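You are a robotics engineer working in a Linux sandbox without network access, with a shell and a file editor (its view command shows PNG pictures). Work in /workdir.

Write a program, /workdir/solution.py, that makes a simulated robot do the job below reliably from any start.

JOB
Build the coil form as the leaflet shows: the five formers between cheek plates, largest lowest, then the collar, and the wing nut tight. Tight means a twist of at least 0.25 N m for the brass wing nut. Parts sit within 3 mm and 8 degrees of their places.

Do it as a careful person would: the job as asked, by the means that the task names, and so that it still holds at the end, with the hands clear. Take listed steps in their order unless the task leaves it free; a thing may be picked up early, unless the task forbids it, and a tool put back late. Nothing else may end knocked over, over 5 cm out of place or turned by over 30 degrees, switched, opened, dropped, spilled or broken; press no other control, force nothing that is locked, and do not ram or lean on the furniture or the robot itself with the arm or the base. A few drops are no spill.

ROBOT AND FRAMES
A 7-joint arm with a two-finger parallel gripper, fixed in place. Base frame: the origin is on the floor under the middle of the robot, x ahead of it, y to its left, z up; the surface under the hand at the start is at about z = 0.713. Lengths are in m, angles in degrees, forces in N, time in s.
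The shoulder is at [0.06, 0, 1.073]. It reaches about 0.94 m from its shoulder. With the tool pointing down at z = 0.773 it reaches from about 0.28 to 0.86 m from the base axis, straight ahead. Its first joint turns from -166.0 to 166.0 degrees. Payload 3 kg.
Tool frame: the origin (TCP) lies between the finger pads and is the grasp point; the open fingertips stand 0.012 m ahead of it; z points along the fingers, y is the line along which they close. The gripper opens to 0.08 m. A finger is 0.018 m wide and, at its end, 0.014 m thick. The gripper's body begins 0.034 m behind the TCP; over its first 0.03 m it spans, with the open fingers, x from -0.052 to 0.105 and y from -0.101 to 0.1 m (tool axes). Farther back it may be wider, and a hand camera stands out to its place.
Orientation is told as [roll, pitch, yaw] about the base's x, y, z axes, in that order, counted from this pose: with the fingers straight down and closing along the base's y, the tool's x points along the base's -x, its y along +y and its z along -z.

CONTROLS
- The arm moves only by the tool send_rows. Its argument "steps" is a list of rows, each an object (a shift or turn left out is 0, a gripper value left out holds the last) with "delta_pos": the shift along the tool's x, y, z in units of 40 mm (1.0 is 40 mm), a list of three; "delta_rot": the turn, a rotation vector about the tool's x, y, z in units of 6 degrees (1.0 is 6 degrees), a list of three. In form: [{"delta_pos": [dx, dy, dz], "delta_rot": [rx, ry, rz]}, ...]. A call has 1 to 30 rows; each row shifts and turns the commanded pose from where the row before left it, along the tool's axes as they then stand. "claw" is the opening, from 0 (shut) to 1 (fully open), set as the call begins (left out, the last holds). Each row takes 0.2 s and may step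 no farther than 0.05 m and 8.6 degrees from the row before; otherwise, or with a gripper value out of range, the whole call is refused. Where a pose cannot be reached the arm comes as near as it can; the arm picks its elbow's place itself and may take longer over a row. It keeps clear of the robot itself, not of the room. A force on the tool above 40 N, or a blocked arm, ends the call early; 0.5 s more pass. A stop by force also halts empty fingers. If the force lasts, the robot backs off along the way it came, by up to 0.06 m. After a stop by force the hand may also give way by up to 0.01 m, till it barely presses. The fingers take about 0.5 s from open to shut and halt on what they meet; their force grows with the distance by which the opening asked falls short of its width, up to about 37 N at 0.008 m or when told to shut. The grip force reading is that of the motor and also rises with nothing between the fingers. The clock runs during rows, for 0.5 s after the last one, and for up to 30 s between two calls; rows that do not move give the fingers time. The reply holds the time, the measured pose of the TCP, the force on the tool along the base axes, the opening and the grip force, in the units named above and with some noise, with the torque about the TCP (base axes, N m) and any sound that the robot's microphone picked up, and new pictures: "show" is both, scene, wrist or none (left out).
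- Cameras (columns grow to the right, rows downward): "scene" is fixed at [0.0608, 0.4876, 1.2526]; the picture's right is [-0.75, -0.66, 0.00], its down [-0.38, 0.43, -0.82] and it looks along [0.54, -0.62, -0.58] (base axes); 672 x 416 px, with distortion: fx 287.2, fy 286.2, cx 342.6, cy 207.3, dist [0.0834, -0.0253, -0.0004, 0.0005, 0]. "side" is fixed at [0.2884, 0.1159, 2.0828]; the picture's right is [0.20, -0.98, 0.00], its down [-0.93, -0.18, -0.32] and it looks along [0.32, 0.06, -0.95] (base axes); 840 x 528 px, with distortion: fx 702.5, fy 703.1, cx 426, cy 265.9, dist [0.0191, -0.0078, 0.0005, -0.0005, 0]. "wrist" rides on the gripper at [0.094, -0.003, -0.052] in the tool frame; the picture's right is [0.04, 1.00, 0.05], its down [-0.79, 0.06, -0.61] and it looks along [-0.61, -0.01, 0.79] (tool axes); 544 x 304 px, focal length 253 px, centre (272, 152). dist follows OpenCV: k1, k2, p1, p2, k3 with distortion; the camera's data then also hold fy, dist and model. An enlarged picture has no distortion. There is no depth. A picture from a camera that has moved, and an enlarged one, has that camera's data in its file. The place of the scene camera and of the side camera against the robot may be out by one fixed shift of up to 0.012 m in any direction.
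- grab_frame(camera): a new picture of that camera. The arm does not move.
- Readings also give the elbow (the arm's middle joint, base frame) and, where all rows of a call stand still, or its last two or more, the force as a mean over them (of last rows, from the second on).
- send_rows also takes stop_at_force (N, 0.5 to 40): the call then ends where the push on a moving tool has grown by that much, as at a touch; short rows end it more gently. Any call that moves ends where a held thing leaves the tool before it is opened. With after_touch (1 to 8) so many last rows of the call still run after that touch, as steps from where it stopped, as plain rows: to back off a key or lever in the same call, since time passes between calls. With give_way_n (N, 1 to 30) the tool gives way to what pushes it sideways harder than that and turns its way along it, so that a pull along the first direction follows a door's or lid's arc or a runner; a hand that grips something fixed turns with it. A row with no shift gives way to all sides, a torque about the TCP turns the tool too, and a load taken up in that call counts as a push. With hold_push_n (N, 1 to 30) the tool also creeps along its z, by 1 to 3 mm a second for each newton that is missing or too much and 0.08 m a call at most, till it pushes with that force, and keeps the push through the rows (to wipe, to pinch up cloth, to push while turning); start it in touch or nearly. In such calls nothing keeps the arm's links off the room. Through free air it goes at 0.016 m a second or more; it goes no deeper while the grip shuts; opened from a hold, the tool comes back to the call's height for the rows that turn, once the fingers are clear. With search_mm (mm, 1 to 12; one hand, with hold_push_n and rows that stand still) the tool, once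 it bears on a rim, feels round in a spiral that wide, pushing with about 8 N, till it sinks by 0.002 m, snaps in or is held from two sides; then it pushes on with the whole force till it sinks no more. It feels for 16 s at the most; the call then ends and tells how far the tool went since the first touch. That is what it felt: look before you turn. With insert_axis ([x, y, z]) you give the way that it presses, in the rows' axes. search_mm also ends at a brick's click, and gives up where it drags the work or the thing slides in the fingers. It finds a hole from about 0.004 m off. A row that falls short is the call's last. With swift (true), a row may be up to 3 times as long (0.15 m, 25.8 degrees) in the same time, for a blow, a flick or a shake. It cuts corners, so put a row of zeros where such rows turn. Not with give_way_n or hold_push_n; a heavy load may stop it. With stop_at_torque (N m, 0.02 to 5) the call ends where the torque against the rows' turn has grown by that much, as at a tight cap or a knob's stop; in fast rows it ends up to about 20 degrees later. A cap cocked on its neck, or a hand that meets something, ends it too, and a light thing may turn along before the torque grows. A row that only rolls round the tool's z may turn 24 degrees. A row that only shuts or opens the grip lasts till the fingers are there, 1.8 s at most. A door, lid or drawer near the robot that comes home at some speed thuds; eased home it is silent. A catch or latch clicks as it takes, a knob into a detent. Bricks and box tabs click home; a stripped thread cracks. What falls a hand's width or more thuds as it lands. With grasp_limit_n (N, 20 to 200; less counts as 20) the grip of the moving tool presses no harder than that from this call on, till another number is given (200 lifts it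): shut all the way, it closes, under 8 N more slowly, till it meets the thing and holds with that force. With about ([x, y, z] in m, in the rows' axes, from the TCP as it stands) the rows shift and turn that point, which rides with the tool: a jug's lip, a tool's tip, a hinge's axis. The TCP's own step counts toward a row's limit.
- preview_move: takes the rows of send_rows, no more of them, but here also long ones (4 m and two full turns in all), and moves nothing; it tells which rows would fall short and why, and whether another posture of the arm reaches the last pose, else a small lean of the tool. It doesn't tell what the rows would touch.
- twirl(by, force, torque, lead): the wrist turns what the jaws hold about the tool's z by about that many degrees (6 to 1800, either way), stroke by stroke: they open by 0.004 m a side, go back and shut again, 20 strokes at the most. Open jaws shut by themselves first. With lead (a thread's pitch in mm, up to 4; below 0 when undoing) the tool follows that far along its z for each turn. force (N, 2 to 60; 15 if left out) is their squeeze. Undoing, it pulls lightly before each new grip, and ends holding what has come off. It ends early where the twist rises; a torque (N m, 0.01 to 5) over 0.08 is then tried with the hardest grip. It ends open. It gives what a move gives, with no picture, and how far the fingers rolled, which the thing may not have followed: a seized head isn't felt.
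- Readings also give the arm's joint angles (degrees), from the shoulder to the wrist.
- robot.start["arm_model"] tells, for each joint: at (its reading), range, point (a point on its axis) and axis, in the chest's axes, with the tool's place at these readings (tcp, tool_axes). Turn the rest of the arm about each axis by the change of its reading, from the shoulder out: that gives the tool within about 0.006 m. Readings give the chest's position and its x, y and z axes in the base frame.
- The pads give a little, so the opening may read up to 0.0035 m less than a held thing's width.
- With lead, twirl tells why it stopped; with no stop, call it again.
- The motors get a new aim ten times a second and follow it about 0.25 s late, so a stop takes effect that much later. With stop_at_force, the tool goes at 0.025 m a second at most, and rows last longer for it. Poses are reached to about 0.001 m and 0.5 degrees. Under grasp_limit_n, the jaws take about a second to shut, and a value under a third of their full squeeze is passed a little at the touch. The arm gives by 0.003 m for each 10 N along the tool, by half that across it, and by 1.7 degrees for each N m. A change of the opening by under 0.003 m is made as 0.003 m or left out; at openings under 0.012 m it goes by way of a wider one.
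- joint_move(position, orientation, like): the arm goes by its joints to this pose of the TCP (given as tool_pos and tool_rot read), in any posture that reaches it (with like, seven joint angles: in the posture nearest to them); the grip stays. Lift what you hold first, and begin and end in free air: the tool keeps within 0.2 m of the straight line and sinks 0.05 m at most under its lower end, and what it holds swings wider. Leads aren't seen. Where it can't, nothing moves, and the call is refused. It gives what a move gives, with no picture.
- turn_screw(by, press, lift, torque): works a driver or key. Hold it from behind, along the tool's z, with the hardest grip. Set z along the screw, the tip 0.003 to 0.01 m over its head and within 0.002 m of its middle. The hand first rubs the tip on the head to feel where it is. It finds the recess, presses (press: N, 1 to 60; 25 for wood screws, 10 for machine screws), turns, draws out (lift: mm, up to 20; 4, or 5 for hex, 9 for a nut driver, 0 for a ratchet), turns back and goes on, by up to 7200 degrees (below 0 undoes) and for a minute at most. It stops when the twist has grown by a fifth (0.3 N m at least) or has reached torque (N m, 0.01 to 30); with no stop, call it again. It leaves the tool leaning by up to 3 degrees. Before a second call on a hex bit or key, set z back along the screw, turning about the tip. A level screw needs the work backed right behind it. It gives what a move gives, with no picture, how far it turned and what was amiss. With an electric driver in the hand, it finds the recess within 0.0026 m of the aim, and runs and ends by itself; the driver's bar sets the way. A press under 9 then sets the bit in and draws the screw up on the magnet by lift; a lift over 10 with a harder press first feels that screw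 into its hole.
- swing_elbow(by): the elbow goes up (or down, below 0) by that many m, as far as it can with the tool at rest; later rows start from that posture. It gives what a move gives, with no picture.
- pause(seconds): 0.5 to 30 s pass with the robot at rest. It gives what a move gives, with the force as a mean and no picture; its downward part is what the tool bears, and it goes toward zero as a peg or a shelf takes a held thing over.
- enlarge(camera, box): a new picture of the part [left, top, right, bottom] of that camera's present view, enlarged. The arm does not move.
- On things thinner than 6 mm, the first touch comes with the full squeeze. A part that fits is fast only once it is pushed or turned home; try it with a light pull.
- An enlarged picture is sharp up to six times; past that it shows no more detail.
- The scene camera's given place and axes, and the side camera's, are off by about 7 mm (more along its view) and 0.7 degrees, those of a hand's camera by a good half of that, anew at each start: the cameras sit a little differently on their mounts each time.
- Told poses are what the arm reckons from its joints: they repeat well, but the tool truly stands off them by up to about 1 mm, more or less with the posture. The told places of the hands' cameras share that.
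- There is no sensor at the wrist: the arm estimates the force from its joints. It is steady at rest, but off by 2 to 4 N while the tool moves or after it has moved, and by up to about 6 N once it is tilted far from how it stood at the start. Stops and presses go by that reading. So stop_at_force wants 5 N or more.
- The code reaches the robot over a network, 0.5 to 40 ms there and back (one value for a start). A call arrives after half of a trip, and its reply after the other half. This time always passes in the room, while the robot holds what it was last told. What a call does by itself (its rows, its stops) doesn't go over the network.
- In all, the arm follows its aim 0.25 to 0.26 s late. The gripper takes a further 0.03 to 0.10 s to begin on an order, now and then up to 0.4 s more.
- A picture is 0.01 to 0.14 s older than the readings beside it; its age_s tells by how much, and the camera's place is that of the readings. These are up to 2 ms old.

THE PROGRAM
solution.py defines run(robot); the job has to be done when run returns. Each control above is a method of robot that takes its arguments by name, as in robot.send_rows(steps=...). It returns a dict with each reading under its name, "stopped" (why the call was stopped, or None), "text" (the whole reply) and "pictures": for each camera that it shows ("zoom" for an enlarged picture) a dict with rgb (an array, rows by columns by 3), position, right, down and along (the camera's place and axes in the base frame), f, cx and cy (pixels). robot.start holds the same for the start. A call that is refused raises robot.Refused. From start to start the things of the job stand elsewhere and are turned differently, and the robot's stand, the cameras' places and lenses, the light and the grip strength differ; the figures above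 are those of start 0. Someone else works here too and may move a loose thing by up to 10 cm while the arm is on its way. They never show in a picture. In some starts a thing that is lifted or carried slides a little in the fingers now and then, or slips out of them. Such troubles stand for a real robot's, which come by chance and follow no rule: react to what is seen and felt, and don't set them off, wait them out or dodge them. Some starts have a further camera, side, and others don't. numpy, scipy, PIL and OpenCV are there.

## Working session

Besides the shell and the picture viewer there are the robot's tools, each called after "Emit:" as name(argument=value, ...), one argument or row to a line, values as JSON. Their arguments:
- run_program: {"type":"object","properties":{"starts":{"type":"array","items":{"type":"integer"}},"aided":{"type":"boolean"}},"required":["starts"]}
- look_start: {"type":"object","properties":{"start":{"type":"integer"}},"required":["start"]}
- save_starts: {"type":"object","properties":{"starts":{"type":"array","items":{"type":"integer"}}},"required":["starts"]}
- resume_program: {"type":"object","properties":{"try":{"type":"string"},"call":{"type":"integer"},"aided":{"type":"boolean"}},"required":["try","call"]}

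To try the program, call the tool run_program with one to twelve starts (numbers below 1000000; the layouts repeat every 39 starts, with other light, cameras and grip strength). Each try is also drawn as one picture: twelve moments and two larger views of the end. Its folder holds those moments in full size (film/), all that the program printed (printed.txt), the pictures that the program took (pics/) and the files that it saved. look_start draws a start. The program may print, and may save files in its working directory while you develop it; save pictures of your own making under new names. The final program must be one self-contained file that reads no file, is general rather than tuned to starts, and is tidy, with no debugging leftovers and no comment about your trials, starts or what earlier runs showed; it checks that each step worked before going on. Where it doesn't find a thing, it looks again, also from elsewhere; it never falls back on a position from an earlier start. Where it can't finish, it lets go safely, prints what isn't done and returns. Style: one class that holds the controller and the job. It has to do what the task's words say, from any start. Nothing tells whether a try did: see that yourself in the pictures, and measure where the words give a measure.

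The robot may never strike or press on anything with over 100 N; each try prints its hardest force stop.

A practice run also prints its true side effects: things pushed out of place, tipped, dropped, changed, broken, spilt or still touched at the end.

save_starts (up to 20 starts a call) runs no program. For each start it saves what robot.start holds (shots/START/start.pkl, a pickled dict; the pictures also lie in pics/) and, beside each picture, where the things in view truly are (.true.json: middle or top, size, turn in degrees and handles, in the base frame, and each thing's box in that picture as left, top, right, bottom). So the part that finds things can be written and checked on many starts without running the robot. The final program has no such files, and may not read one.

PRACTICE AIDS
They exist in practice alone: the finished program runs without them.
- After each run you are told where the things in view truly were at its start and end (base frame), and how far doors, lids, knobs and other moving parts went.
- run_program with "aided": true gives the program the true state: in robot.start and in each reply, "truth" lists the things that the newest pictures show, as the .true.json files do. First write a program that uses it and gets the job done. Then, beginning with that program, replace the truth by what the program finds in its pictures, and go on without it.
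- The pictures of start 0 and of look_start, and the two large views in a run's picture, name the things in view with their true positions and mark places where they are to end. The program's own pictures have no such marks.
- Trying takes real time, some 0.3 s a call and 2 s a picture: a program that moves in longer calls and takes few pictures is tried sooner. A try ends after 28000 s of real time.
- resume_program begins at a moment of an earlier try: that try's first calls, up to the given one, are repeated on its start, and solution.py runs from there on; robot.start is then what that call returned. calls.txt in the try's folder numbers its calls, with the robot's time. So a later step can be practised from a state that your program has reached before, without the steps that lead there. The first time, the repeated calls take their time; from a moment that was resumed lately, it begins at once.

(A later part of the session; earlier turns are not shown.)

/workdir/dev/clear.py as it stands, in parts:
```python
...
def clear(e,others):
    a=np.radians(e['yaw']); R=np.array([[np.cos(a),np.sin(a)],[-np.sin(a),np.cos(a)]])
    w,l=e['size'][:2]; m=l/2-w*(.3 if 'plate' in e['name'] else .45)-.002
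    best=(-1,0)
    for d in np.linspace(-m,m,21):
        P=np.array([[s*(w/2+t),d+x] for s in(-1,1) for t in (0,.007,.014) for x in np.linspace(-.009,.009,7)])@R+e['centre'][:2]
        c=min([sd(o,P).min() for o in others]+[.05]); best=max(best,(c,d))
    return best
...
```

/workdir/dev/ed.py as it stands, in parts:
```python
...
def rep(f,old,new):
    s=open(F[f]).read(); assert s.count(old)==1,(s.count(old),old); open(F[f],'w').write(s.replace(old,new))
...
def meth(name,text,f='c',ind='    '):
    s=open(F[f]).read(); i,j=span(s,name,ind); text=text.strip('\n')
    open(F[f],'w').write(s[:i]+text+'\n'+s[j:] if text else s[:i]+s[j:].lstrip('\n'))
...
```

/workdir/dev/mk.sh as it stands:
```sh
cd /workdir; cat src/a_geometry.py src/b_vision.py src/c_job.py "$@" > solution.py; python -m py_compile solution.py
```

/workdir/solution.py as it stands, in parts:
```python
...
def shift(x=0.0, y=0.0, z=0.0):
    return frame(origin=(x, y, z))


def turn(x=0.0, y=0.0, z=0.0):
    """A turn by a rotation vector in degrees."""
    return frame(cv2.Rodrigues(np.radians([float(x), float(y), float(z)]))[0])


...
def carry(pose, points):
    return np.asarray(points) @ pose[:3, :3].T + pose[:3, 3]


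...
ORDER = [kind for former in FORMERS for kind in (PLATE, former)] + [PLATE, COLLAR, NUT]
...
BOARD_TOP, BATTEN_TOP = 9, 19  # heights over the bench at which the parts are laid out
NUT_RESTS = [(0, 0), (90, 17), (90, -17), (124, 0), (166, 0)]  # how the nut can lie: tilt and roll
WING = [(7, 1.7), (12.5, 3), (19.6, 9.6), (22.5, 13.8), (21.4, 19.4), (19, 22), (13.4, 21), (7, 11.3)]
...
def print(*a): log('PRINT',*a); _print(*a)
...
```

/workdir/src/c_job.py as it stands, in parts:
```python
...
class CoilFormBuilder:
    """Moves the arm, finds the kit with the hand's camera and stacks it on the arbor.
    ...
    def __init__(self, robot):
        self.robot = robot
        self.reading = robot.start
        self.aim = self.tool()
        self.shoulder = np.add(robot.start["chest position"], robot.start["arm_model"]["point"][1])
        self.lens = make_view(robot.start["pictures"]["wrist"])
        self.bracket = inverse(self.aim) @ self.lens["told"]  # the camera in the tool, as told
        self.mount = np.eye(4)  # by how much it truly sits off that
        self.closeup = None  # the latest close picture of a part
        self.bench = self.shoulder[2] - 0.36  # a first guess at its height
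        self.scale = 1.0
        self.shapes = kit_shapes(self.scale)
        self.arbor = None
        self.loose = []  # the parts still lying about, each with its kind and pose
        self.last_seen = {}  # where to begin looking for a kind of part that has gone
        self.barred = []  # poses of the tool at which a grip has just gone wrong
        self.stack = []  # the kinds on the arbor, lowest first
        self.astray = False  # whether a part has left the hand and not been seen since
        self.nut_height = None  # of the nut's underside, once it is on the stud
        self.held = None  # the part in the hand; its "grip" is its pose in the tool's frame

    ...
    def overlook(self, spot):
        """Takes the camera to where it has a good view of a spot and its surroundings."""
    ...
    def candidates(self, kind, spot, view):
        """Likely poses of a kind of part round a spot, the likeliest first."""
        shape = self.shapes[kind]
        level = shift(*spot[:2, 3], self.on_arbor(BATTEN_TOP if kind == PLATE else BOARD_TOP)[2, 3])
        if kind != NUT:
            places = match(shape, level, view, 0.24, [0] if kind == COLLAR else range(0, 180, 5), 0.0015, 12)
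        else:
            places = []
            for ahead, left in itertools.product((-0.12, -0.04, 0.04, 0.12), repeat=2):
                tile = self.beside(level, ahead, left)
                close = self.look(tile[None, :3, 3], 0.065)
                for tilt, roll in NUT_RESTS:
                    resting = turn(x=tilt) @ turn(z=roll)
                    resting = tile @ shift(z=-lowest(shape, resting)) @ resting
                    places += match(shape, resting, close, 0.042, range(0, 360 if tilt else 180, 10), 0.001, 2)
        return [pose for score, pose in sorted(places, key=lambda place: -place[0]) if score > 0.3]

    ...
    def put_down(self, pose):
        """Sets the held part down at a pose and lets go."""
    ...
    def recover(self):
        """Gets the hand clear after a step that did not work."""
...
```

```bash
cd /workdir && sed -n 430,860p src/c_job.py; cat dev/xdrop.py dev/ed.py dev/sum.sh dev/l.sh dev/res.sh
```

```text
        size = MM * self.scale
        if kind in SLABS:
            length, width, radius, _ = np.multiply(SLABS[kind], size)
            flat = length / 2 - radius
            on_battens = pose[2, 3] > self.on_arbor(BATTEN_TOP - 3)[2, 3]
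            tips = 0.0015 if kind != PLATE else -0.0065 if on_battens else 0.0003
            ways = [(abs(lean - 20) / 60 + max(0.0, back + 0.009 - flat) * 60, end, back, lean)
                    for end in (0, 180) for lean in range(-10, 41, 10)
                    for back in (0.004, 0.7 * (flat - 0.009), flat - 0.009, flat - 0.003)]
        elif kind == COLLAR:
            width, tips = 32 * size, 0.0015
            ways = [(abs(lean - 10) / 60, end, 0.002, lean) for end in range(0, 360, 20) for lean in (0, 10, 25)]
        else:
            width, tips = 18 * size, 0.0025
            ways = [(0, end, 0, 0) for end in (0, 180)]
        for cost, end, back, lean in ways:
            yield cost, turn(z=end) @ shift(-back, 0, tips + tip_depth(lean)) @ hand_pose(0, lean), width

    def release_height(self, grip):
        """How far over its seat a part so held must be let go, for the post to clear the hand."""
        heights, depth = np.arange(0, 0.13, 0.002), 0.0
        for half, top in [(8, SHOULDER), (-8, SHOULDER), (4, STUD_TOP), (-4, STUD_TOP)]:
            points = carry(grip, box((half * MM * self.scale,), (0,), heights))
            met = [(points @ faces[:, :3].T + faces[:, 3]).max(1) < 0.003 for faces in hand_shape(80)["solids"]]
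            free = heights[np.any(met, 0)].min(initial=heights[-1])
            depth = max(depth, self.on_arbor(top)[2, 3] - free - self.seat(len(self.stack))[2, 3])
        return depth

    def seat_for(self, kind, grip):
        """Of the poses in which a part fits its seat, the easiest with this grip: (strain, pose)."""
        seat, lift = self.seat(len(self.stack)), self.on_arbor(STUD_TOP + 25)[2, 3]
        seats = [seat @ turn(z=spin) for spin in range(0, 360, 180 if kind in SLABS else 30)]

        def ease(pose):
            tool = pose @ inverse(grip)
            twist = posture(tool, self.shoulder)[3] - (START_TWIST if kind == NUT else 0)
            return self.strain(tool, shift(z=lift - pose[2, 3]) @ tool) + abs(twist) / 3000

        return min([(ease(pose), pose) for pose in seats], key=lambda choice: choice[0])

    def doubt(self, tool):
        """About how many of the fingers come down where a finger was when a grip went wrong."""
        tips = box((0,), (-0.03, 0.03), (0.012,))
        return sum(np.exp(-((carry(tool, tips)[:, None] - carry(other, tips)) ** 2).sum(2) / 0.012 ** 2).sum()
                   for other in self.barred)

    def plan_grip(self, thing, pose=None):
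        """The best way to take a part to the arbor: (cost, tool in the part's frame, width, opening)."""
        kind, pose = thing["kind"], thing["pose"] if pose is None else pose
        ways, best = [], (np.inf, None, None, None)
        for cost, tool, width in self.grips(kind, pose) if tilt_of(pose) < 45 else []:
            strain = self.strain(pose @ tool)
            if strain < 1:
                strain = max(strain, self.seat_for(kind, inverse(tool))[0])
            if strain < 1 and self.doubt(pose @ tool) < 1.5:
                fall = max(0.0, self.release_height(inverse(tool)) - 0.015)
                ways.append((cost + strain + fall * 30 + self.doubt(pose @ tool), tool, width))
        obstacles = self.obstacles(pose, thing)
        for cost, tool, width in sorted(ways, key=lambda way: way[0]):
            if cost < best[0]:
                room = gap((hand_shape(round(width / MM)), pose @ tool), obstacles)
                cost += max(0.0, 0.008 - room) ** 2 * 8e4
                if room > 0.0015 and cost < best[0]:
                    best = cost, tool, width, width + min(max(room, 0.003), 0.012)
        return best

    def close_in(self, thing, tool, opening):
        """Brings the fingers just over a part, with a last look at it; gives the tool's pose at it."""
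        before = thing["pose"]
        self.travel(self.drawn_in(self.raised(before @ tool)), claw=opening / 0.08)
        if self.touch(shift(z=0.045) @ before @ tool, 12):
            self.barred.append(before @ tool)
            raise RuntimeError(f"something is in the way over the {thing['kind']}")
        if (not self.confirm(thing, [self.closeup]) or apart(before, thing["pose"]) > 0.005
                or np.linalg.norm(rotation_vector(thing["pose"] @ inverse(before))) > 5):
            raise RuntimeError(f"the {thing['kind']} is not where it was")
        self.barred.append(thing["pose"] @ tool)
        self.settle(shift(z=0.018) @ thing["pose"] @ tool)
        return thing["pose"] @ tool

    def grasp(self, thing, tool, width, opening):
        """Grips a part and lifts it a little."""
        kind, goal = thing["kind"], self.close_in(thing, tool, opening)
        if self.touch(goal):
            tips = lowest(hand_shape(0), inverse(thing["pose"]) @ self.aim)
            bite = self.shapes[kind]["corners"][:, 2].max() - tips
            if self.aim[2, 3] - goal[2, 3] > 0.004 and (kind == NUT or bite < 0.003):
                raise RuntimeError(f"the fingers landed on something beside the {kind}")
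            self.move(shift(z=0.0005) @ self.aim)
        grip = inverse(self.tool()) @ thing["pose"]
        grip[1, 3] = 0
        self.jaws(0)
        if abs(self.reading["grip_width"] + 0.001 - width) > 0.0028:
            self.jaws(opening)
            raise RuntimeError(f"the fingers did not close on the {kind}")
        self.forget(thing)
        self.held, self.barred = dict(thing, grip=grip, width=width, opening=opening, tries=0), []
        if self.touch(shift(z=0.025) @ self.aim, 12):
            raise RuntimeError(f"the {kind} did not come up freely")

    def choose(self, kind):
        """Finds the handiest part of a kind, checks on its neighbours and measures it from two sides."""
        def awkwardness(thing):
            lifted = self.shapes[kind], shift(z=0.005) @ thing["pose"]
            covered = gap(lifted, self.obstacles(thing["pose"], thing)) < -0.001
            return apart(thing["pose"], self.arbor) > 0.09, covered, self.plan_grip(thing)[0]

        for _ in range(3):
            self.search(kind, 1)
            if not self.known(kind):
                break
            thing = min(self.known(kind), key=awkwardness)
            self.survey(thing["pose"], kind)
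            if any(thing is other for other in self.loose) and self.confirm(thing):
                self.move(self.drawn_in(self.beside(self.aim, 0, 0.12)))
                if self.confirm(thing, [self.closeup]):
                    return thing
        raise RuntimeError(f"the {kind} was not found")

    def fetch(self, kind):
        """Picks up a part of a kind, first righting it or sliding it if it lies badly."""
        for _ in range(4):
            thing = self.choose(kind)
            cost, *way = self.plan_grip(thing)
            if cost < np.inf:
                return self.grasp(thing, *way)
            if not (kind == NUT and self.tip_nut(thing)):
                self.slide(thing)
        raise RuntimeError(f"the {kind} cannot be gripped as it lies")

    def plan_slide(self, thing):
        """How to slide a part to where it can be gripped: (cost, tool in its frame, opening, new pose)."""
        kind, pose = thing["kind"], thing["pose"]
        shape, obstacles = self.shapes[kind], self.obstacles(pose, thing)
        top = shift(*carry(pose, shape["corners"].mean(0))) @ shift(z=shape["corners"][:, 2].max() / 2)
        hands = []
        for heading, lean in itertools.product(range(0, 360, 15), (0, 20, 30, 40)):
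            tool = inverse(pose) @ top @ hand_pose(heading, lean) @ shift(0.009 * (lean > 0), 0, -0.012)
            room = (shape["corners"].max(0)[:2] / (abs(tool[:2, 1]) + 1e-6)).min() if kind in SLABS else 0
            opening = np.clip(2 * room - 0.024, 0.012, 0.07)
            if self.strain(pose @ tool) < 1 and gap((hand_shape(round(opening / MM)), pose @ tool), obstacles) > 0:
                hands.append((tool, opening))
        # A plate had best stay on its battens.
        spins, pulls, far = ((0, 15, 30), (0, 7, 20), 12) if kind == PLATE else ((0, 20, 40), (12, 25, 40), 60)
        ways, slides = np.roll([180, 100, 0, -100], len(self.barred)), []  # each time another comes first
        for spin, pull, way in itertools.product({*spins, *np.negative(spins)}, pulls, ways):
            goal = spun(self.beside(pose, *carry(turn(z=way), [pull * MM, 0, 0])[:2]), spin)
            crowding = max(0.0, 0.003 - gap((shape, goal), obstacles))
            slides.append((abs(spin) / 60 + pull / far + crowding * 400 + (way != ways[0]), goal))
        best = np.inf, None, None, None
        for cost, goal in sorted(slides, key=lambda slide: slide[0]):
            if cost < best[0]:
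                cost += self.plan_grip(thing, goal)[0] if tilt_of(pose) < 45 else self.plan_tip(thing, goal)[0]
            if cost < best[0]:
                efforts = [(self.strain(pose @ tool, goal @ tool), tool, opening) for tool, opening in hands]
                for strain, tool, opening in efforts:
                    total = cost + strain + (0.07 - opening) * 10
                    if (strain < 1 and total < best[0]
                            and gap((hand_shape(round(opening / MM)), goal @ tool), obstacles) > 0):
                        best = total, tool, opening, goal
        return best

    def slide(self, thing):
        """Slides and turns a part that the fingers cannot get round, with their tips on its top."""
        cost, tool, opening, goal = self.plan_slide(thing)
        if cost == np.inf:
            raise RuntimeError(f"the {thing['kind']} is out of reach")
        start = self.close_in(thing, tool, opening)
        if not self.touch(shift(z=-0.012) @ start):
            raise RuntimeError(f"the top of the {thing['kind']} is not where it was seen")
        self.forget(thing)
        press = shift(z=self.aim[2, 3] - start[2, 3] - 0.002)
        self.advance(press @ start, press @ goal @ tool, stride=0.004, swing=3, stop_at_force=25)

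    def plan_tip(self, nut, pose):
        """How to tip a lying nut towards its foot: (cost, tool in its frame, its pose on a clear spot)."""
        shape, tilt, best = self.shapes[NUT], tilt_of(pose), (np.inf, None, None)
        wings = shift(*carry(pose, [0, 0, 0.015 * self.scale]))
        wings = wings @ turn(z=np.degrees(np.arctan2(pose[1, 2], pose[0, 2])))
        clear = np.median([self.last_seen[kind][:2, 3] for kind in FORMERS], 0)
        # Let go at a tilt of 30 degrees it falls on its foot; at more it lies ready for another go.
        for side, lean, left in itertools.product((1, -1), (-12, 5, 25, 50), (30, 85, 108)):
            tool = wings @ hand_pose(90 - 90 * side, lean) @ shift(0.009 * min(1, lean / 35), 0, -0.012)
            tool[2, 3] = lowest(shape, pose) + tip_depth(lean) - 0.002
            if (tilt > 45 and -13 < lean + side * (tilt - left) < 52 and self.doubt(tool) < 1
                    and gap((hand_shape(55), tool), self.obstacles(pose, nut)) > 0.001):
                for heading in range(0, 360, 30):
                    tipped = shift(*clear) @ turn(z=heading) @ turn(y=left - tilt) @ inverse(wings) @ pose
                    tipped = shift(z=self.on_arbor(BOARD_TOP)[2, 3] - lowest(shape, tipped)) @ tipped
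                    strains = self.strain(tool), self.strain(tipped @ inverse(pose) @ tool)
                    if max(strains) < 1 and sum(strains) + left / 40 < best[0]:
                        best = sum(strains) + left / 40, inverse(pose) @ tool, tipped
        return best

    def tip_nut(self, nut):
        """Takes a lying nut by the tips of its wings and stands it up; False if there is no way to."""
        cost, tool, tipped = self.plan_tip(nut, nut["pose"])
        if cost < np.inf:
            self.grasp(nut, tool, 0.044 * self.scale, 0.044 * self.scale + 0.013)
            self.put_down(tipped)
        return cost < np.inf

    def put_down(self, pose):
        """Sets the held part down at a pose and lets go."""
        tool = pose @ inverse(self.held["grip"])
        self.travel(self.drawn_in(self.raised(tool)))
        if not self.touch(shift(z=0.02) @ tool, 10):
            self.touch(shift(z=-0.002) @ tool, 6)
        self.last_seen[self.held["kind"]] = pose
        self.let_go(self.held["opening"])
        self.move(shift(z=0.03) @ self.aim)

    def measure_grip(self):
        """Sees how the part now lies between the fingers."""
        kind, expected = self.held["kind"], self.tool() @ self.held["grip"]
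        pose = self.inspect(kind, expected, 0.008, 0)
        if pose is None:
            raise RuntimeError(f"the {kind} is not seen in the fingers")
        # One picture tells the distance of a small part poorly, and what slides, slides downward.
        self.held["grip"] = inverse(self.tool()) @ (pose if kind in SLABS else self.plumb(pose, expected))

    def let_go(self, opening):
        self.held = None
        self.jaws(opening)

    # ------------------------------------------------------------ stacking

    def line_up(self):
        """Holds the part exactly over the stud; gives the tool's pose with the part in its seat."""
        seat = inverse(self.arbor) @ self.seat_for(self.held["kind"], self.held["grip"])[1]
        self.check_arbor(seat @ inverse(self.held["grip"]))
        seat = self.arbor @ seat
        depth = self.on_arbor(STUD_TOP)[2, 3] - seat[2, 3]
        self.move(self.raised(seat @ inverse(self.held["grip"])))
        self.measure_grip()
        self.settle(shift(z=depth + 0.004) @ seat @ inverse(self.held["grip"]))
        return seat @ inverse(self.held["grip"])

    def thread_on(self):
        """Lowers the part down the post as far as the hand can follow, and lets go."""
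        kind, seated = self.held["kind"], self.line_up()
        goal = shift(z=max(0.0005, self.release_height(self.held["grip"]))) @ seated
        if kind in SLABS:
            self.pass_shoulder(goal)
        for aside in (0, 0, 0) if kind in SLABS else (0, 1.2, -2.4):
            if aside:
                self.settle(shift(z=0.003) @ self.tool() @ shift(aside * MM))
            goal[:2, 3] = self.tool()[:2, 3]
            if not self.touch(goal, 8) or self.aim[2, 3] < goal[2, 3] + 0.005:
                break
        else:
            if kind == COLLAR:
                raise RuntimeError("the collar did not go over the stud")
        self.let_go(self.held["width"] + 0.012)
        self.astray = True
        self.move(self.raised(self.aim))
        if not self.accept(kind):
            raise RuntimeError(f"the {kind} is not in its seat")

    def pass_shoulder(self, deepest):
        """Eases the part over the top of the post, wriggling it if it catches there."""
        def down_to(height):
            sink = self.on_arbor(height)[2, 3] - (deepest @ self.held["grip"])[2, 3]
            return shift(z=max(0.0, sink)) @ deepest

        if self.touch(down_to(SHOULDER + 5), 8):
            raise RuntimeError(f"the {self.held['kind']} did not go over the stud")
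        goal = down_to(SHOULDER - 3)
        part = goal @ self.held["grip"]
        self.move(goal, stride=0.002)
        for radius in (0.8, 1.5, None):
            self.measure_grip()
            pose = self.tool() @ self.held["grip"]
            if pose[2, 3] < part[2, 3] + 0.002 and tilt_of(pose) < 3:
                return
            if radius and tilt_of(pose) < 3:
                ring = [nudged(part, radius * np.array([np.cos(a), np.sin(a), 0, 0, 0, 1.5 * np.sin(2 * a)]))
                        for a in np.radians(range(0, 360, 45))]
                self.move(*[pose @ inverse(part) @ goal for pose in ring], goal)
        raise RuntimeError(f"the {self.held['kind']} did not go over the post")

    def accept(self, kind):
        """Counts a part as stacked if it is seen in its seat."""
        seat = self.seat(len(self.stack))
        pose = self.inspect(kind, seat, 0.004, 0)
        if pose is None or np.linalg.norm(pose[:3, 3] - seat[:3, 3]) > 0.003:
            return False
        self.stack.append(kind)
        self.astray = False
        return True

    def trace_part(self, kind):
        """Finds a part that has left the hand: in its seat, caught on the arbor or on the bench."""
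        self.check_arbor(inverse(self.arbor) @ self.on_arbor(STUD_TOP + 40)
                         @ hand_pose(self.bearing(self.arbor) - yaw_of(self.arbor) + 180, 10))
        if kind != NUT and self.accept(kind):
            return
        for height in (SHOULDER + 2, STUD_TOP):
            pose = self.inspect(kind, self.on_arbor(height), 0.008, 90)
            if pose is not None and pose[2, 3] > self.seat(len(self.stack))[2, 3]:
                self.loose.append({"kind": kind, "pose": pose})
                break
        else:
            self.search(kind, len(self.known(kind)) + self.missing()[kind])
        self.astray = False

    # ------------------------------------------------------------ the wing nut

    def screwed(self, tool, degrees):
        """A pose carried round the stud and down its thread."""
        return self.arbor @ shift(z=-LEAD * degrees / 360) @ turn(z=-degrees) @ inverse(self.arbor) @ tool

    def start_nut(self):
        """Sets the nut on the stud and turns it till a light pull shows that the thread holds it."""
        if not self.touch(self.line_up(), 6):
            raise RuntimeError("the wing nut missed the stud")
        start = self.aim
        for _ in range(3):
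            self.move(*[self.screwed(shift(z=-0.002) @ start, angle) for angle in range(0, 201, 50)])
            before = self.tool()
            self.move(shift(z=0.0025) @ before)
            if self.tool()[2, 3] < before[2, 3] + 0.0015:
                self.let_go(0.06)
                self.stack.append(NUT)
                self.nut_height = self.on_arbor(STUD_TOP - 2)[2, 3]
                return
            self.move(*[self.screwed(shift(z=0.001) @ start, angle) for angle in (100, 0)])
        raise RuntimeError("the wing nut did not take the thread")

    def regrip_nut(self):
        """Winds the open hand back, sees how the nut stands and grips its hub."""
        hub = shift(z=0.003 + tip_depth(0)) @ DOWN
        ready = upright(self.seat_for(NUT, inverse(hub))[1], self.nut_height)
        if apart(self.aim, ready) > 0.005:
            self.travel(ready @ hub, claw=0.75)
        over = shift(z=0.03) @ ready @ hub
        self.move(shift(z=over[2, 3] - self.aim[2, 3]) @ self.aim, over)
        seen = self.inspect(NUT, ready, 0.006, 90)
        if seen is None:
            raise RuntimeError("the wing nut is not seen on the stud")
        self.nut_height = self.plumb(seen, ready)[2, 3]
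        nut = shift(*ready[:2, 3], self.nut_height) @ turn(z=yaw_of(seen))
        nut = min((nut, spun(nut, 180)), key=lambda pose: abs(posture(pose @ hub, self.shoulder)[3] + 90))
        self.settle(shift(z=0.012) @ nut @ hub)
        if self.touch(nut @ hub):
            self.move(shift(z=0.0015) @ self.aim)
        self.jaws(0)
        if abs(self.reading["grip_width"] - 0.017 * self.scale) > 0.003:
            raise RuntimeError("the fingers did not close on the wing nut's hub")

    def try_twist(self):
        """Turns the nut on a little and lets go; gives its twist, as the fall in the torque read."""
        self.jaws(0)
        self.move(self.screwed(self.aim, 6))
        twist = self.reading["ft_torque"][2]
        self.jaws(0.06)
        return twist - self.reading["ft_torque"][2]

    def tighten(self):
        """Runs the nut down stroke by stroke, till it sits on the collar and resists firmly."""
        for _ in range(40):
            self.regrip_nut()
            stroke = 65 - posture(self.aim, self.shoulder)[3]
            down = self.nut_height < self.seat(ORDER.index(NUT))[2, 3] + 0.003
            self.advance(self.screwed(self.aim, stroke), swing=6 if down else 12, stop_at_torque=0.4)
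            for _ in range(5):
                twist = self.try_twist()
                if twist >= TIGHT and down:
                    return
                if twist >= TIGHT:
                    raise RuntimeError("the wing nut jams before it is down")
                if twist < 0.12:
                    break
        raise RuntimeError("the wing nut does not get tight")

    # ------------------------------------------------------------ the job

    def recover(self):
        """Gets the hand clear after a step that did not work."""
        if self.held and self.reading["grip_width"] < self.held["width"] - 0.006:
            self.last_seen[self.held["kind"]] = self.tool()
            self.held, self.astray = None, True
        if NUT in self.stack:
            self.jaws(0.06)
        self.advance(self.raised(self.aim))

    def persist(self, step, *arguments):
        """Runs a step, and runs it afresh a few times if it does not work."""
        for tries_left in range(11, -1, -1):
            try:
                return step(*arguments)
            except RuntimeError as trouble:
                if not tries_left:
                    raise
                print(f"Trying again: {trouble}.")
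                self.recover()

    def add(self, index):
        """Puts the part with this number in the order on the arbor."""
        kind = ORDER[index]
        if self.astray:
            self.trace_part(kind)
        if len(self.stack) > index:
            return
        if self.held and (self.held["tries"] > 2 or self.seat_for(kind, self.held["grip"])[0] >= 1):
            self.put_down(self.held["pose"])
        if not self.held:
            self.fetch(kind)
        self.held["tries"] += 1
        if kind == NUT:
            self.start_nut()
        else:
            self.thread_on()

    def build(self):
        self.persist(self.calibrate)
        for index in range(len(ORDER)):
            self.persist(self.add, index)
        self.persist(self.tighten)
        self.overlook(self.arbor)

class Dev(Dev):
    dropped=None
    def check_arbor(s,stance):
        if s.dropped is None: s.dropped=set(); s.rng=np.random.default_rng(int(abs(s.arbor[0,3])*1e7))
        if s.held and len(s.stack) not in s.dropped:
            s.dropped.add(len(s.stack))
            if s.rng.random()<(0.5 if s.held['kind']==PLATE else 1):
                st=sorted([s.drawn_in(s.raised(s.arbor@stance@shift(y=y))) for y in (.08,-.08)],key=lambda p:apart(p,s.aim))
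                g=[s.aim,s.raised(s.aim),s.raised(st[0]),s.raised(st[1])]; rows=[r for a,b in zip(g,g[1:]) for r in s.rows(a,b,.035,8)]
                k=s.rng.integers(0,len(rows)-1)
                for i in range(0,k,30): s.reading=s.robot.send_rows(steps=rows[i:min(k,i+30)])
                s.reading=s.robot.send_rows(steps=rows[k:k+2],claw=1.0); s.aim=s.tool(); s.jaws(0)
                log('DROP',s.held['kind'],k,len(rows),P(s.aim)); raise RuntimeError('DROPPED '+s.held['kind'])
        super().check_arbor(stance)
"""usage: from ed import *; rep(file, old, new); meth(name, text) replaces a method in c_job"""
import re
F={'a':'/workdir/src/a_geometry.py','b':'/workdir/src/b_vision.py','c':'/workdir/src/c_job.py','w':'/workdir/dev/wrap.py'}
def rep(f,old,new):
    s=open(F[f]).read(); assert s.count(old)==1,(s.count(old),old); open(F[f],'w').write(s.replace(old,new))
def span(s,name,ind):
    i=s.index('\n'+ind+'def '+name+'(')+1
    m=re.compile(r'\n\n+(?='+ind+r'(def |# --|@)|\S)').search(s,i)
    return i,(m.start()+1 if m else len(s))
def meth(name,text,f='c',ind='    '):
    s=open(F[f]).read(); i,j=span(s,name,ind); text=text.strip('\n')
    open(F[f],'w').write(s[:i]+text+'\n'+s[j:] if text else s[:i]+s[j:].lstrip('\n'))
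def after(name,text,f='c',ind='    '):
    s=open(F[f]).read(); i,j=span(s,name,ind); open(F[f],'w').write(s[:j]+('\n' if ind else '\n\n')+text.strip('\n')+'\n'+s[j:])
def func(f,name,text): meth(name,text,f,'')
# short summary of the logs of a run
for d in /workdir/runs/$1*; do echo "== $(basename $d)"; grep -h "PRINT\|END\|^[A-Za-z.]*Error\|^[A-Za-z.]*Refused" $d/log.txt | cut -c1-${2:-150}; grep -h " twist " $d/log.txt | awk '{printf "%s ",$4}'; echo " wound $(grep -c WOUND $d/log.txt)"; done
# l.sh run_start from to [width]
awk -v a=$2 -v b=$3 '$1>=a && $1<=b' /workdir/runs/$1/log.txt | sed "s/stopped in row/STOP/; s/the force on the tool changed by.*//; s/call send_rows//; s/'stop_at_force'/saf/; s/'//g; s/  */ /g; s/ hsv.*//" | grep -v "genexpr\|TRUTH" | cut -c1-${4:-200}
# res.sh run_start call [last index] [extra file]
cat > /tmp/xres.py <<X

def run(robot):
    b=resume(robot,'/workdir/runs/$1/ov/st$2.pkl'); CALLS[0]+=$2
    try:
        for index in range(len(b.stack),min(13,${3:-13}+1)): b.persist(b.add,index)
        if ${3:-13}>12: b.persist(b.tighten)
        b.overlook(b.arbor)
    except Exception: log(traceback.format_exc()); _print('CRASH')
    log('END',len(b.stack))
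X
sh /workdir/dev/mk.sh dev/wrap.py $4 /tmp/xres.py
```

```bash
cd /workdir/dev && python - <<'E'
from ed import *
rep('b','(124, 0), (166, 0)]','(124, 0), (180, 0)]')
rep('c','range(0, 360 if tilt else 180, 10)','range(0, 360 if tilt % 180 else 180, 10)')
rep('c','''        wings = shift(*carry(pose, [0, 0, 0.015 * self.scale]))
        wings = wings @ turn(z=np.degrees(np.arctan2(pose[1, 2], pose[0, 2])))
''','''        wings = shift(*carry(pose, [0, 0, 0.015 * self.scale]))
        wings = wings @ turn(z=np.degrees(np.arctan2(pose[1, 0], pose[0, 0])) - np.copysign(90, pose[2, 1]))
''')
rep('c','(30, 85, 108)):','(30, 85, 108, 120)):')
meth('persist','''
    def persist(self, step, *arguments):
        """Runs a step, and runs it afresh a few times if it does not work."""
        for tries_left in range(11, -1, -1):
            try:
                if tries_left < 11:
                    self.recover()
                return step(*arguments)
            except self.troubles as trouble:
                if not tries_left:
                    raise
                print(f"Trying again: {trouble}.")
''')
rep('c','''        self.robot = robot
''','''        self.robot = robot
        self.troubles = RuntimeError, robot.Refused
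''')
meth('build','''
    def give_up(self, trouble):
        """Tells what is not done, sets down what is held and takes the hand clear."""
        left = [f"fit the {kind}" for kind in ORDER[len(self.stack):]] + ["tighten the wing nut"]
        print(f"Stopped, as {trouble}. Not done: {', '.join(left)}.")
        self.recover()
        if self.held:
            self.put_down(self.held["pose"])
            self.recover()

    def build(self):
        try:
            self.persist(self.calibrate)
            for index in range(len(ORDER)):
                self.persist(self.add, index)
            self.persist(self.tighten)
        except self.troubles as trouble:
            self.give_up(trouble)
        else:
            print("The coil form is built and the wing nut is tight.")
            self.overlook(self.arbor)


def run(robot):
    builder = CoilFormBuilder(robot)
    try:
        builder.build()
    except builder.troubles as trouble:
        print(f"The hand did not get well clear: {trouble}.")
''')
E
cd /workdir && tail -50 src/c_job.py && python - <<'E'
import sys; sys.path.insert(0,'/workdir')
import subprocess; subprocess.run('sh dev/mk.sh',shell=True)
from solution import *
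for tilt,roll in NUT_RESTS[1:]:
  for yaw in (10,130,250):
    pose=turn(z=yaw)@turn(x=tilt)@turn(z=roll)
    a=np.degrees(np.arctan2(pose[1, 0], pose[0, 0])) - np.copysign(90, pose[2, 1]); b=np.degrees(np.arctan2(pose[1, 2], pose[0, 2]))
    p2=pose@turn(z=180); a2=np.degrees(np.arctan2(p2[1, 0], p2[0, 0])) - np.copysign(90, p2[2, 1])
    print(tilt,roll,yaw,round(a)%360,round(a2)%360,round(b)%360)
E
```

```text
            except self.troubles as trouble:
                if not tries_left:
                    raise
                print(f"Trying again: {trouble}.")

    def add(self, index):
        """Puts the part with this number in the order on the arbor."""
        kind = ORDER[index]
        if self.astray:
            self.trace_part(kind)
        if len(self.stack) > index:
            return
        if self.held and (self.held["tries"] > 2 or self.seat_for(kind, self.held["grip"])[0] >= 1):
            self.put_down(self.held["pose"])
        if not self.held:
            self.fetch(kind)
        self.held["tries"] += 1
        if kind == NUT:
            self.start_nut()
        else:
            self.thread_on()

    def give_up(self, trouble):
        """Tells what is not done, sets down what is held and takes the hand clear."""
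        left = [f"fit the {kind}" for kind in ORDER[len(self.stack):]] + ["tighten the wing nut"]
        print(f"Stopped, as {trouble}. Not done: {', '.join(left)}.")
        self.recover()
        if self.held:
            self.put_down(self.held["pose"])
            self.recover()

    def build(self):
        try:
            self.persist(self.calibrate)
            for index in range(len(ORDER)):
                self.persist(self.add, index)
            self.persist(self.tighten)
        except self.troubles as trouble:
            self.give_up(trouble)
        else:
            print("The coil form is built and the wing nut is tight.")
            self.overlook(self.arbor)


def run(robot):
    builder = CoilFormBuilder(robot)
    try:
        builder.build()
    except builder.troubles as trouble:
        print(f"The hand did not get well clear: {trouble}.")
90 17 10 280 280 280
90 17 130 40 40 40
90 17 250 160 160 160
90 -17 10 280 280 280
90 -17 130 40 40 40
90 -17 250 160 160 160
124 0 10 280 280 280
124 0 130 40 40 40
124 0 250 160 160 160
180 0 10 280 280 280
180 0 130 40 40 40
180 0 250 160 160 160
```

```bash
cd /workdir && ls runs/016_start82/ov/st* runs/016_start93/ov/st* | tail -30 | tr '\n' ' '; cat /tmp/xres.py; sh dev/res.sh 016_start82 474
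```

```text
runs/016_start82/ov/st762.pkl runs/016_start82/ov/st812.pkl runs/016_start82/ov/st862.pkl runs/016_start82/ov/st912.pkl runs/016_start82/ov/st962.pkl runs/016_start93/ov/st103.pkl runs/016_start93/ov/st1098.pkl runs/016_start93/ov/st1295.pkl runs/016_start93/ov/st1493.pkl runs/016_start93/ov/st161.pkl runs/016_start93/ov/st1691.pkl runs/016_start93/ov/st1889.pkl runs/016_start93/ov/st194.pkl runs/016_start93/ov/st2087.pkl runs/016_start93/ov/st222.pkl runs/016_start93/ov/st2286.pkl runs/016_start93/ov/st248.pkl runs/016_start93/ov/st2485.pkl runs/016_start93/ov/st256.pkl runs/016_start93/ov/st286.pkl runs/016_start93/ov/st312.pkl runs/016_start93/ov/st344.pkl runs/016_start93/ov/st375.pkl runs/016_start93/ov/st409.pkl runs/016_start93/ov/st436.pkl runs/016_start93/ov/st468.pkl runs/016_start93/ov/st483.pkl runs/016_start93/ov/st65.pkl runs/016_start93/ov/st703.pkl runs/016_start93/ov/st900.pkl 
def run(robot):
    b=resume(robot,'/workdir/runs/016_start93/ov/st483.pkl'); CALLS[0]+=483
    try:
        for index in range(len(b.stack),min(13,12+1)): b.persist(b.add,index)
        if 12>12: b.persist(b.tighten)
        b.overlook(b.arbor)
    except Exception: log(traceback.format_exc()); _print('CRASH')
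    log('END',len(b.stack))
```

Emit:
resume_program(
  try="016_start82",
  call=474,
  aided=true,
)

```text
start 82: the program ran to its end; ended at 989 s after 218 calls; force stops 0; side effects: none; picture: runs/018_start82/film.png
truly, at the start (base frame, m): former arbor middle [0.524, 0.469, 0.777], turned -129.0 degrees; brown cheek plate middle [0.188, 0.669, 0.721], turned 139.0 degrees; red coil former middle [0.664, 0.32, 0.717], turned 157.0 degrees; brown cheek plate middle [0.252, 0.618, 0.721], turned 158.0 degrees; yellow coil former middle [0.753, 0.333, 0.717], turned 108.0 degrees; brown cheek plate middle [0.324, 0.566, 0.721], turned -43.0 degrees; green coil former middle [0.686, 0.416, 0.717], turned 88.0 degrees; brown cheek plate middle [0.268, 0.77, 0.721], turned 159.0 degrees; blue coil former middle [0.662, 0.229, 0.717], turned 108.0 degrees; brown cheek plate middle [0.338, 0.727, 0.721], turned -15.0 degrees; white coil former middle [0.608, 0.378, 0.717], turned 122.0 degrees; brown cheek plate middle [0.404, 0.675, 0.721], turned -36.0 degrees; clamp collar middle [0.581, 0.273, 0.715], turned -134.0 degrees; brass wing nut middle [0.609, 0.2, 0.719], turned -103.0 degrees; former board middle [0.678, 0.319, 0.705], turned -48.0 degrees; cheek board middle [0.296, 0.672, 0.71], turned -37.0 degrees
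truly, at the end (base frame, m): former arbor middle [0.524, 0.469, 0.777], turned -129.0 degrees; brown cheek plate middle [0.524, 0.469, 0.772], turned -130.0 degrees; red coil former middle [0.524, 0.469, 0.743], turned -129.0 degrees; brown cheek plate middle [0.524, 0.469, 0.791], turned 51.0 degrees; yellow coil former middle [0.524, 0.469, 0.763], turned -129.0 degrees; brown cheek plate middle [0.524, 0.469, 0.734], turned -130.0 degrees; green coil former middle [0.524, 0.469, 0.782], turned -129.0 degrees; brown cheek plate middle [0.524, 0.469, 0.753], turned -129.0 degrees; blue coil former middle [0.523, 0.469, 0.801], turned 51.0 degrees; brown cheek plate middle [0.524, 0.469, 0.811], turned 50.0 degrees; white coil former middle [0.524, 0.469, 0.82], turned 50.0 degrees; brown cheek plate middle [0.524, 0.469, 0.83], turned 50.0 degrees; clamp collar middle [0.523, 0.469, 0.838], turned 86.0 degrees; brass wing nut middle [0.524, 0.469, 0.855], turned -33.0 degrees; former board middle [0.678, 0.318, 0.705], turned -48.0 degrees; cheek board middle [0.296, 0.672, 0.71], turned -37.0 degrees
```

```bash
cd /workdir && sh dev/sum.sh 018; sh dev/l.sh 018_start82 474 560 170 | head -70; sh dev/res.sh 016_start93 483 12
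```

```text
== 018_start82
692 989 END 13
0.04 0.03 0.00 0.09 -0.06 0.11 0.09 -0.01 -0.03 -0.26 0.62  wound 0
475 631 ADD 12 wing nut real 526 cpu 1
477 636 survey [620.4 196.5] missing {}
478 636 fit 1 confirm wing 0.82 d [ 1.7 2.1 -3.3] [-9.1 2.3 0.6] share 0.99
480 638 fit 2 confirm wing 0.81 d [-1.1 -0.4 2.9] [-0. -0. -0.1] share 0.97
480 638 grasp wing nut [621. 198.2 718. ] y-14.0 t89.8 tool [ 0.4 2.4 14.8] y80.6 t102.2 open 13.0 fall 0 [498.4 35.7 10.2 65. ]
482 647 {saf: 12} [606.2 201.4 766.3] F [0.4, 0.3, 0.9] Tz -0.16 w 0.0581 q7 38.1 
483 647 fit 3 confirm wing 0.74 d [-0.4 0.6 0.8] [-0. -0. 0.8] share 1.00
489 654 {saf: 7.0} [605.9 202.2 723.1] F [0.6, 1.6, 5.1] Tz 0.09 w 0.0581 q7 37.1 
490 655 {claw: 0.0} [606.4 202.3 723.4] F [1.0, 0.5, 4.2] Tz -0.1 w 0.0437 q7 37.4 
491 657 {saf: 12} [606.3 201.5 746.1] F [0.7, -1.7, -0.5] Tz -0.11 w 0.0437 q7 37.4 
493 668 {saf: 10} [666.7 354. 750.7] F [2.0, -2.0, 1.3] Tz -0.05 w 0.0437 q7 49.3 
494 669 {saf: 10} [666.5 354. 750.6] F [1.9, -2.1, 1.1] Tz -0.06 w 0.0437 q7 49.3 
495 670 {saf: 6} [666.7 354. 729.2] F [1.0, -1.2, 4.8] Tz -0.05 w 0.0437 q7 48.7 
515 678 nutc 33 7.7s [[516.9 288.7 718.7] y-130.0 t90.0, [680.5 346.2 724. ] y70.0 t124.0, [823.7 327.8 732.1] y-90.0 t180.0, [676.1 327.3 718.7] y-70.0 t90.0]
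516 678 fit 4 survey wing 0.29 d [ 2.3 -1.7 -0. ] [-0. 0. 11.5] 
517 678 fit 5 survey wing 0.29 d [-0.1 0.6 0. ] [0. 0. 2.2] 
518 678 fit 6 survey wing 0.24 d [-0.8 0.7 0. ] [ 0. -0. 3.1] 
519 678 fit 7 survey wing 0.32 d [3.7 1.3 0. ] [ 0. -0. 6.7] 
519 678 survey [667.8 349.9] missing {wing nut: 1}
537 688 nutc 35 7.4s [[668.8 348.8 709.4] y50.0 t0.0, [669.9 348.1 709.4] y40.0 t0.0, [663.8 358.8 718.7] y130.0 t90.0, [673.8 364.8 718.7] y100.0 t90.0]
538 688 fit 8 survey wing 0.76 d [ 0.5 -1. -0. ] [ 0. 0. -5.9] share 1.00
538 688 survey [665.6 440.7] missing {}
540 698 survey [669.3 347.8] missing {}
541 698 fit 9 confirm wing 0.78 d [ 0.3 -0.2 0. ] [ 0. 0. -0.2] share 0.99
543 700 fit 10 confirm wing 0.77 d [ 0.1 -0.2 -0. ] [-0. -0. -0.] share 1.00
543 700 grasp wing nut [669.7 347.3 709.4] y43.9 t0.0 tool [ 0. 0. 14.5] y-0.0 t180.0 open 12.0 fall 0 [629.8 0.9 38.8 -15. ]
545 708 {saf: 12} [669.4 347.7 769.7] F [0.6, 0.4, 1.8] Tz -0.02 w 0.0304 q7 -13.0 
546 708 fit 11 confirm wing 0.79 d [-0. 0.2 -0. ] [0. 0. 0.] share 1.00
548 711 {saf: 7.0} [669.4 347.4 724.7] F [-0.4, 0.4, 1.1] Tz -0.09 w 0.0304 q7 -12.5 
549 712 {claw: 0.0} [669.4 347.4 724.7] F [-0.3, 0.4, 1.1] Tz -0.1 w 0.0172 q7 -12.5 
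550 714 {saf: 12} [669.7 348.1 749.1] F [1.4, 0.1, 0.9] Tz -0.12 w 0.0172 q7 -12.4 
557 723 fit 12 check_arbor arbor 0.79 d [ 0.2 0.4 -0. ] [-0. -0. 0.4] 
559 724 fit 13 measure_grip wing 0.72 d [-0.3 -0.1 0. ] [-0. 0. -0.1] share 1.00
```

Emit:
resume_program(
  try="016_start93",
  call=483,
  aided=true,
)

```text
start 93: the program ran to its end; ended at 835 s after 347 calls; force stops 0; side effects: none; picture: runs/019_start93/film.png
truly, at the start (base frame, m): former arbor middle [0.496, 0.498, 0.772], turned -161.0 degrees; brown cheek plate middle [0.199, 0.674, 0.723], turned 137.0 degrees; red coil former middle [0.611, 0.261, 0.718], turned 119.0 degrees; brown cheek plate middle [0.259, 0.607, 0.723], turned 163.0 degrees; yellow coil former middle [0.757, 0.276, 0.718], turned -99.0 degrees; brown cheek plate middle [0.318, 0.547, 0.723], turned 126.0 degrees; green coil former middle [0.664, 0.391, 0.718], turned 124.0 degrees; brown cheek plate middle [0.313, 0.775, 0.723], turned -66.0 degrees; blue coil former middle [0.636, 0.211, 0.718], turned 142.0 degrees; brown cheek plate middle [0.37, 0.712, 0.723], turned 133.0 degrees; white coil former middle [0.601, 0.336, 0.718], turned 174.0 degrees; brown cheek plate middle [0.424, 0.641, 0.723], turned 135.0 degrees; clamp collar middle [0.555, 0.286, 0.717], turned 174.0 degrees; brass wing nut middle [0.581, 0.201, 0.72], turned -140.0 degrees
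truly, at the end (base frame, m): former arbor middle [0.496, 0.498, 0.772], turned -161.0 degrees; brown cheek plate middle [0.497, 0.498, 0.785], turned -161.0 degrees; brown cheek plate middle [0.496, 0.498, 0.75], turned -162.0 degrees; brown cheek plate middle [0.497, 0.498, 0.733], turned -161.0 degrees; brown cheek plate middle [0.496, 0.498, 0.803], turned -161.0 degrees; brown cheek plate middle [0.497, 0.498, 0.768], turned 19.0 degrees; brown cheek plate middle [0.496, 0.498, 0.82], turned -161.0 degrees; clamp collar middle [0.497, 0.498, 0.828], turned 31.0 degrees; brass wing nut middle [0.641, 0.267, 0.722], turned -131.0 degrees; former board middle [0.66, 0.3, 0.707], turned -56.0 degrees; coil form leaflet middle [0.792, 0.669, 0.828], turned -49.0 degrees
CRASH
```

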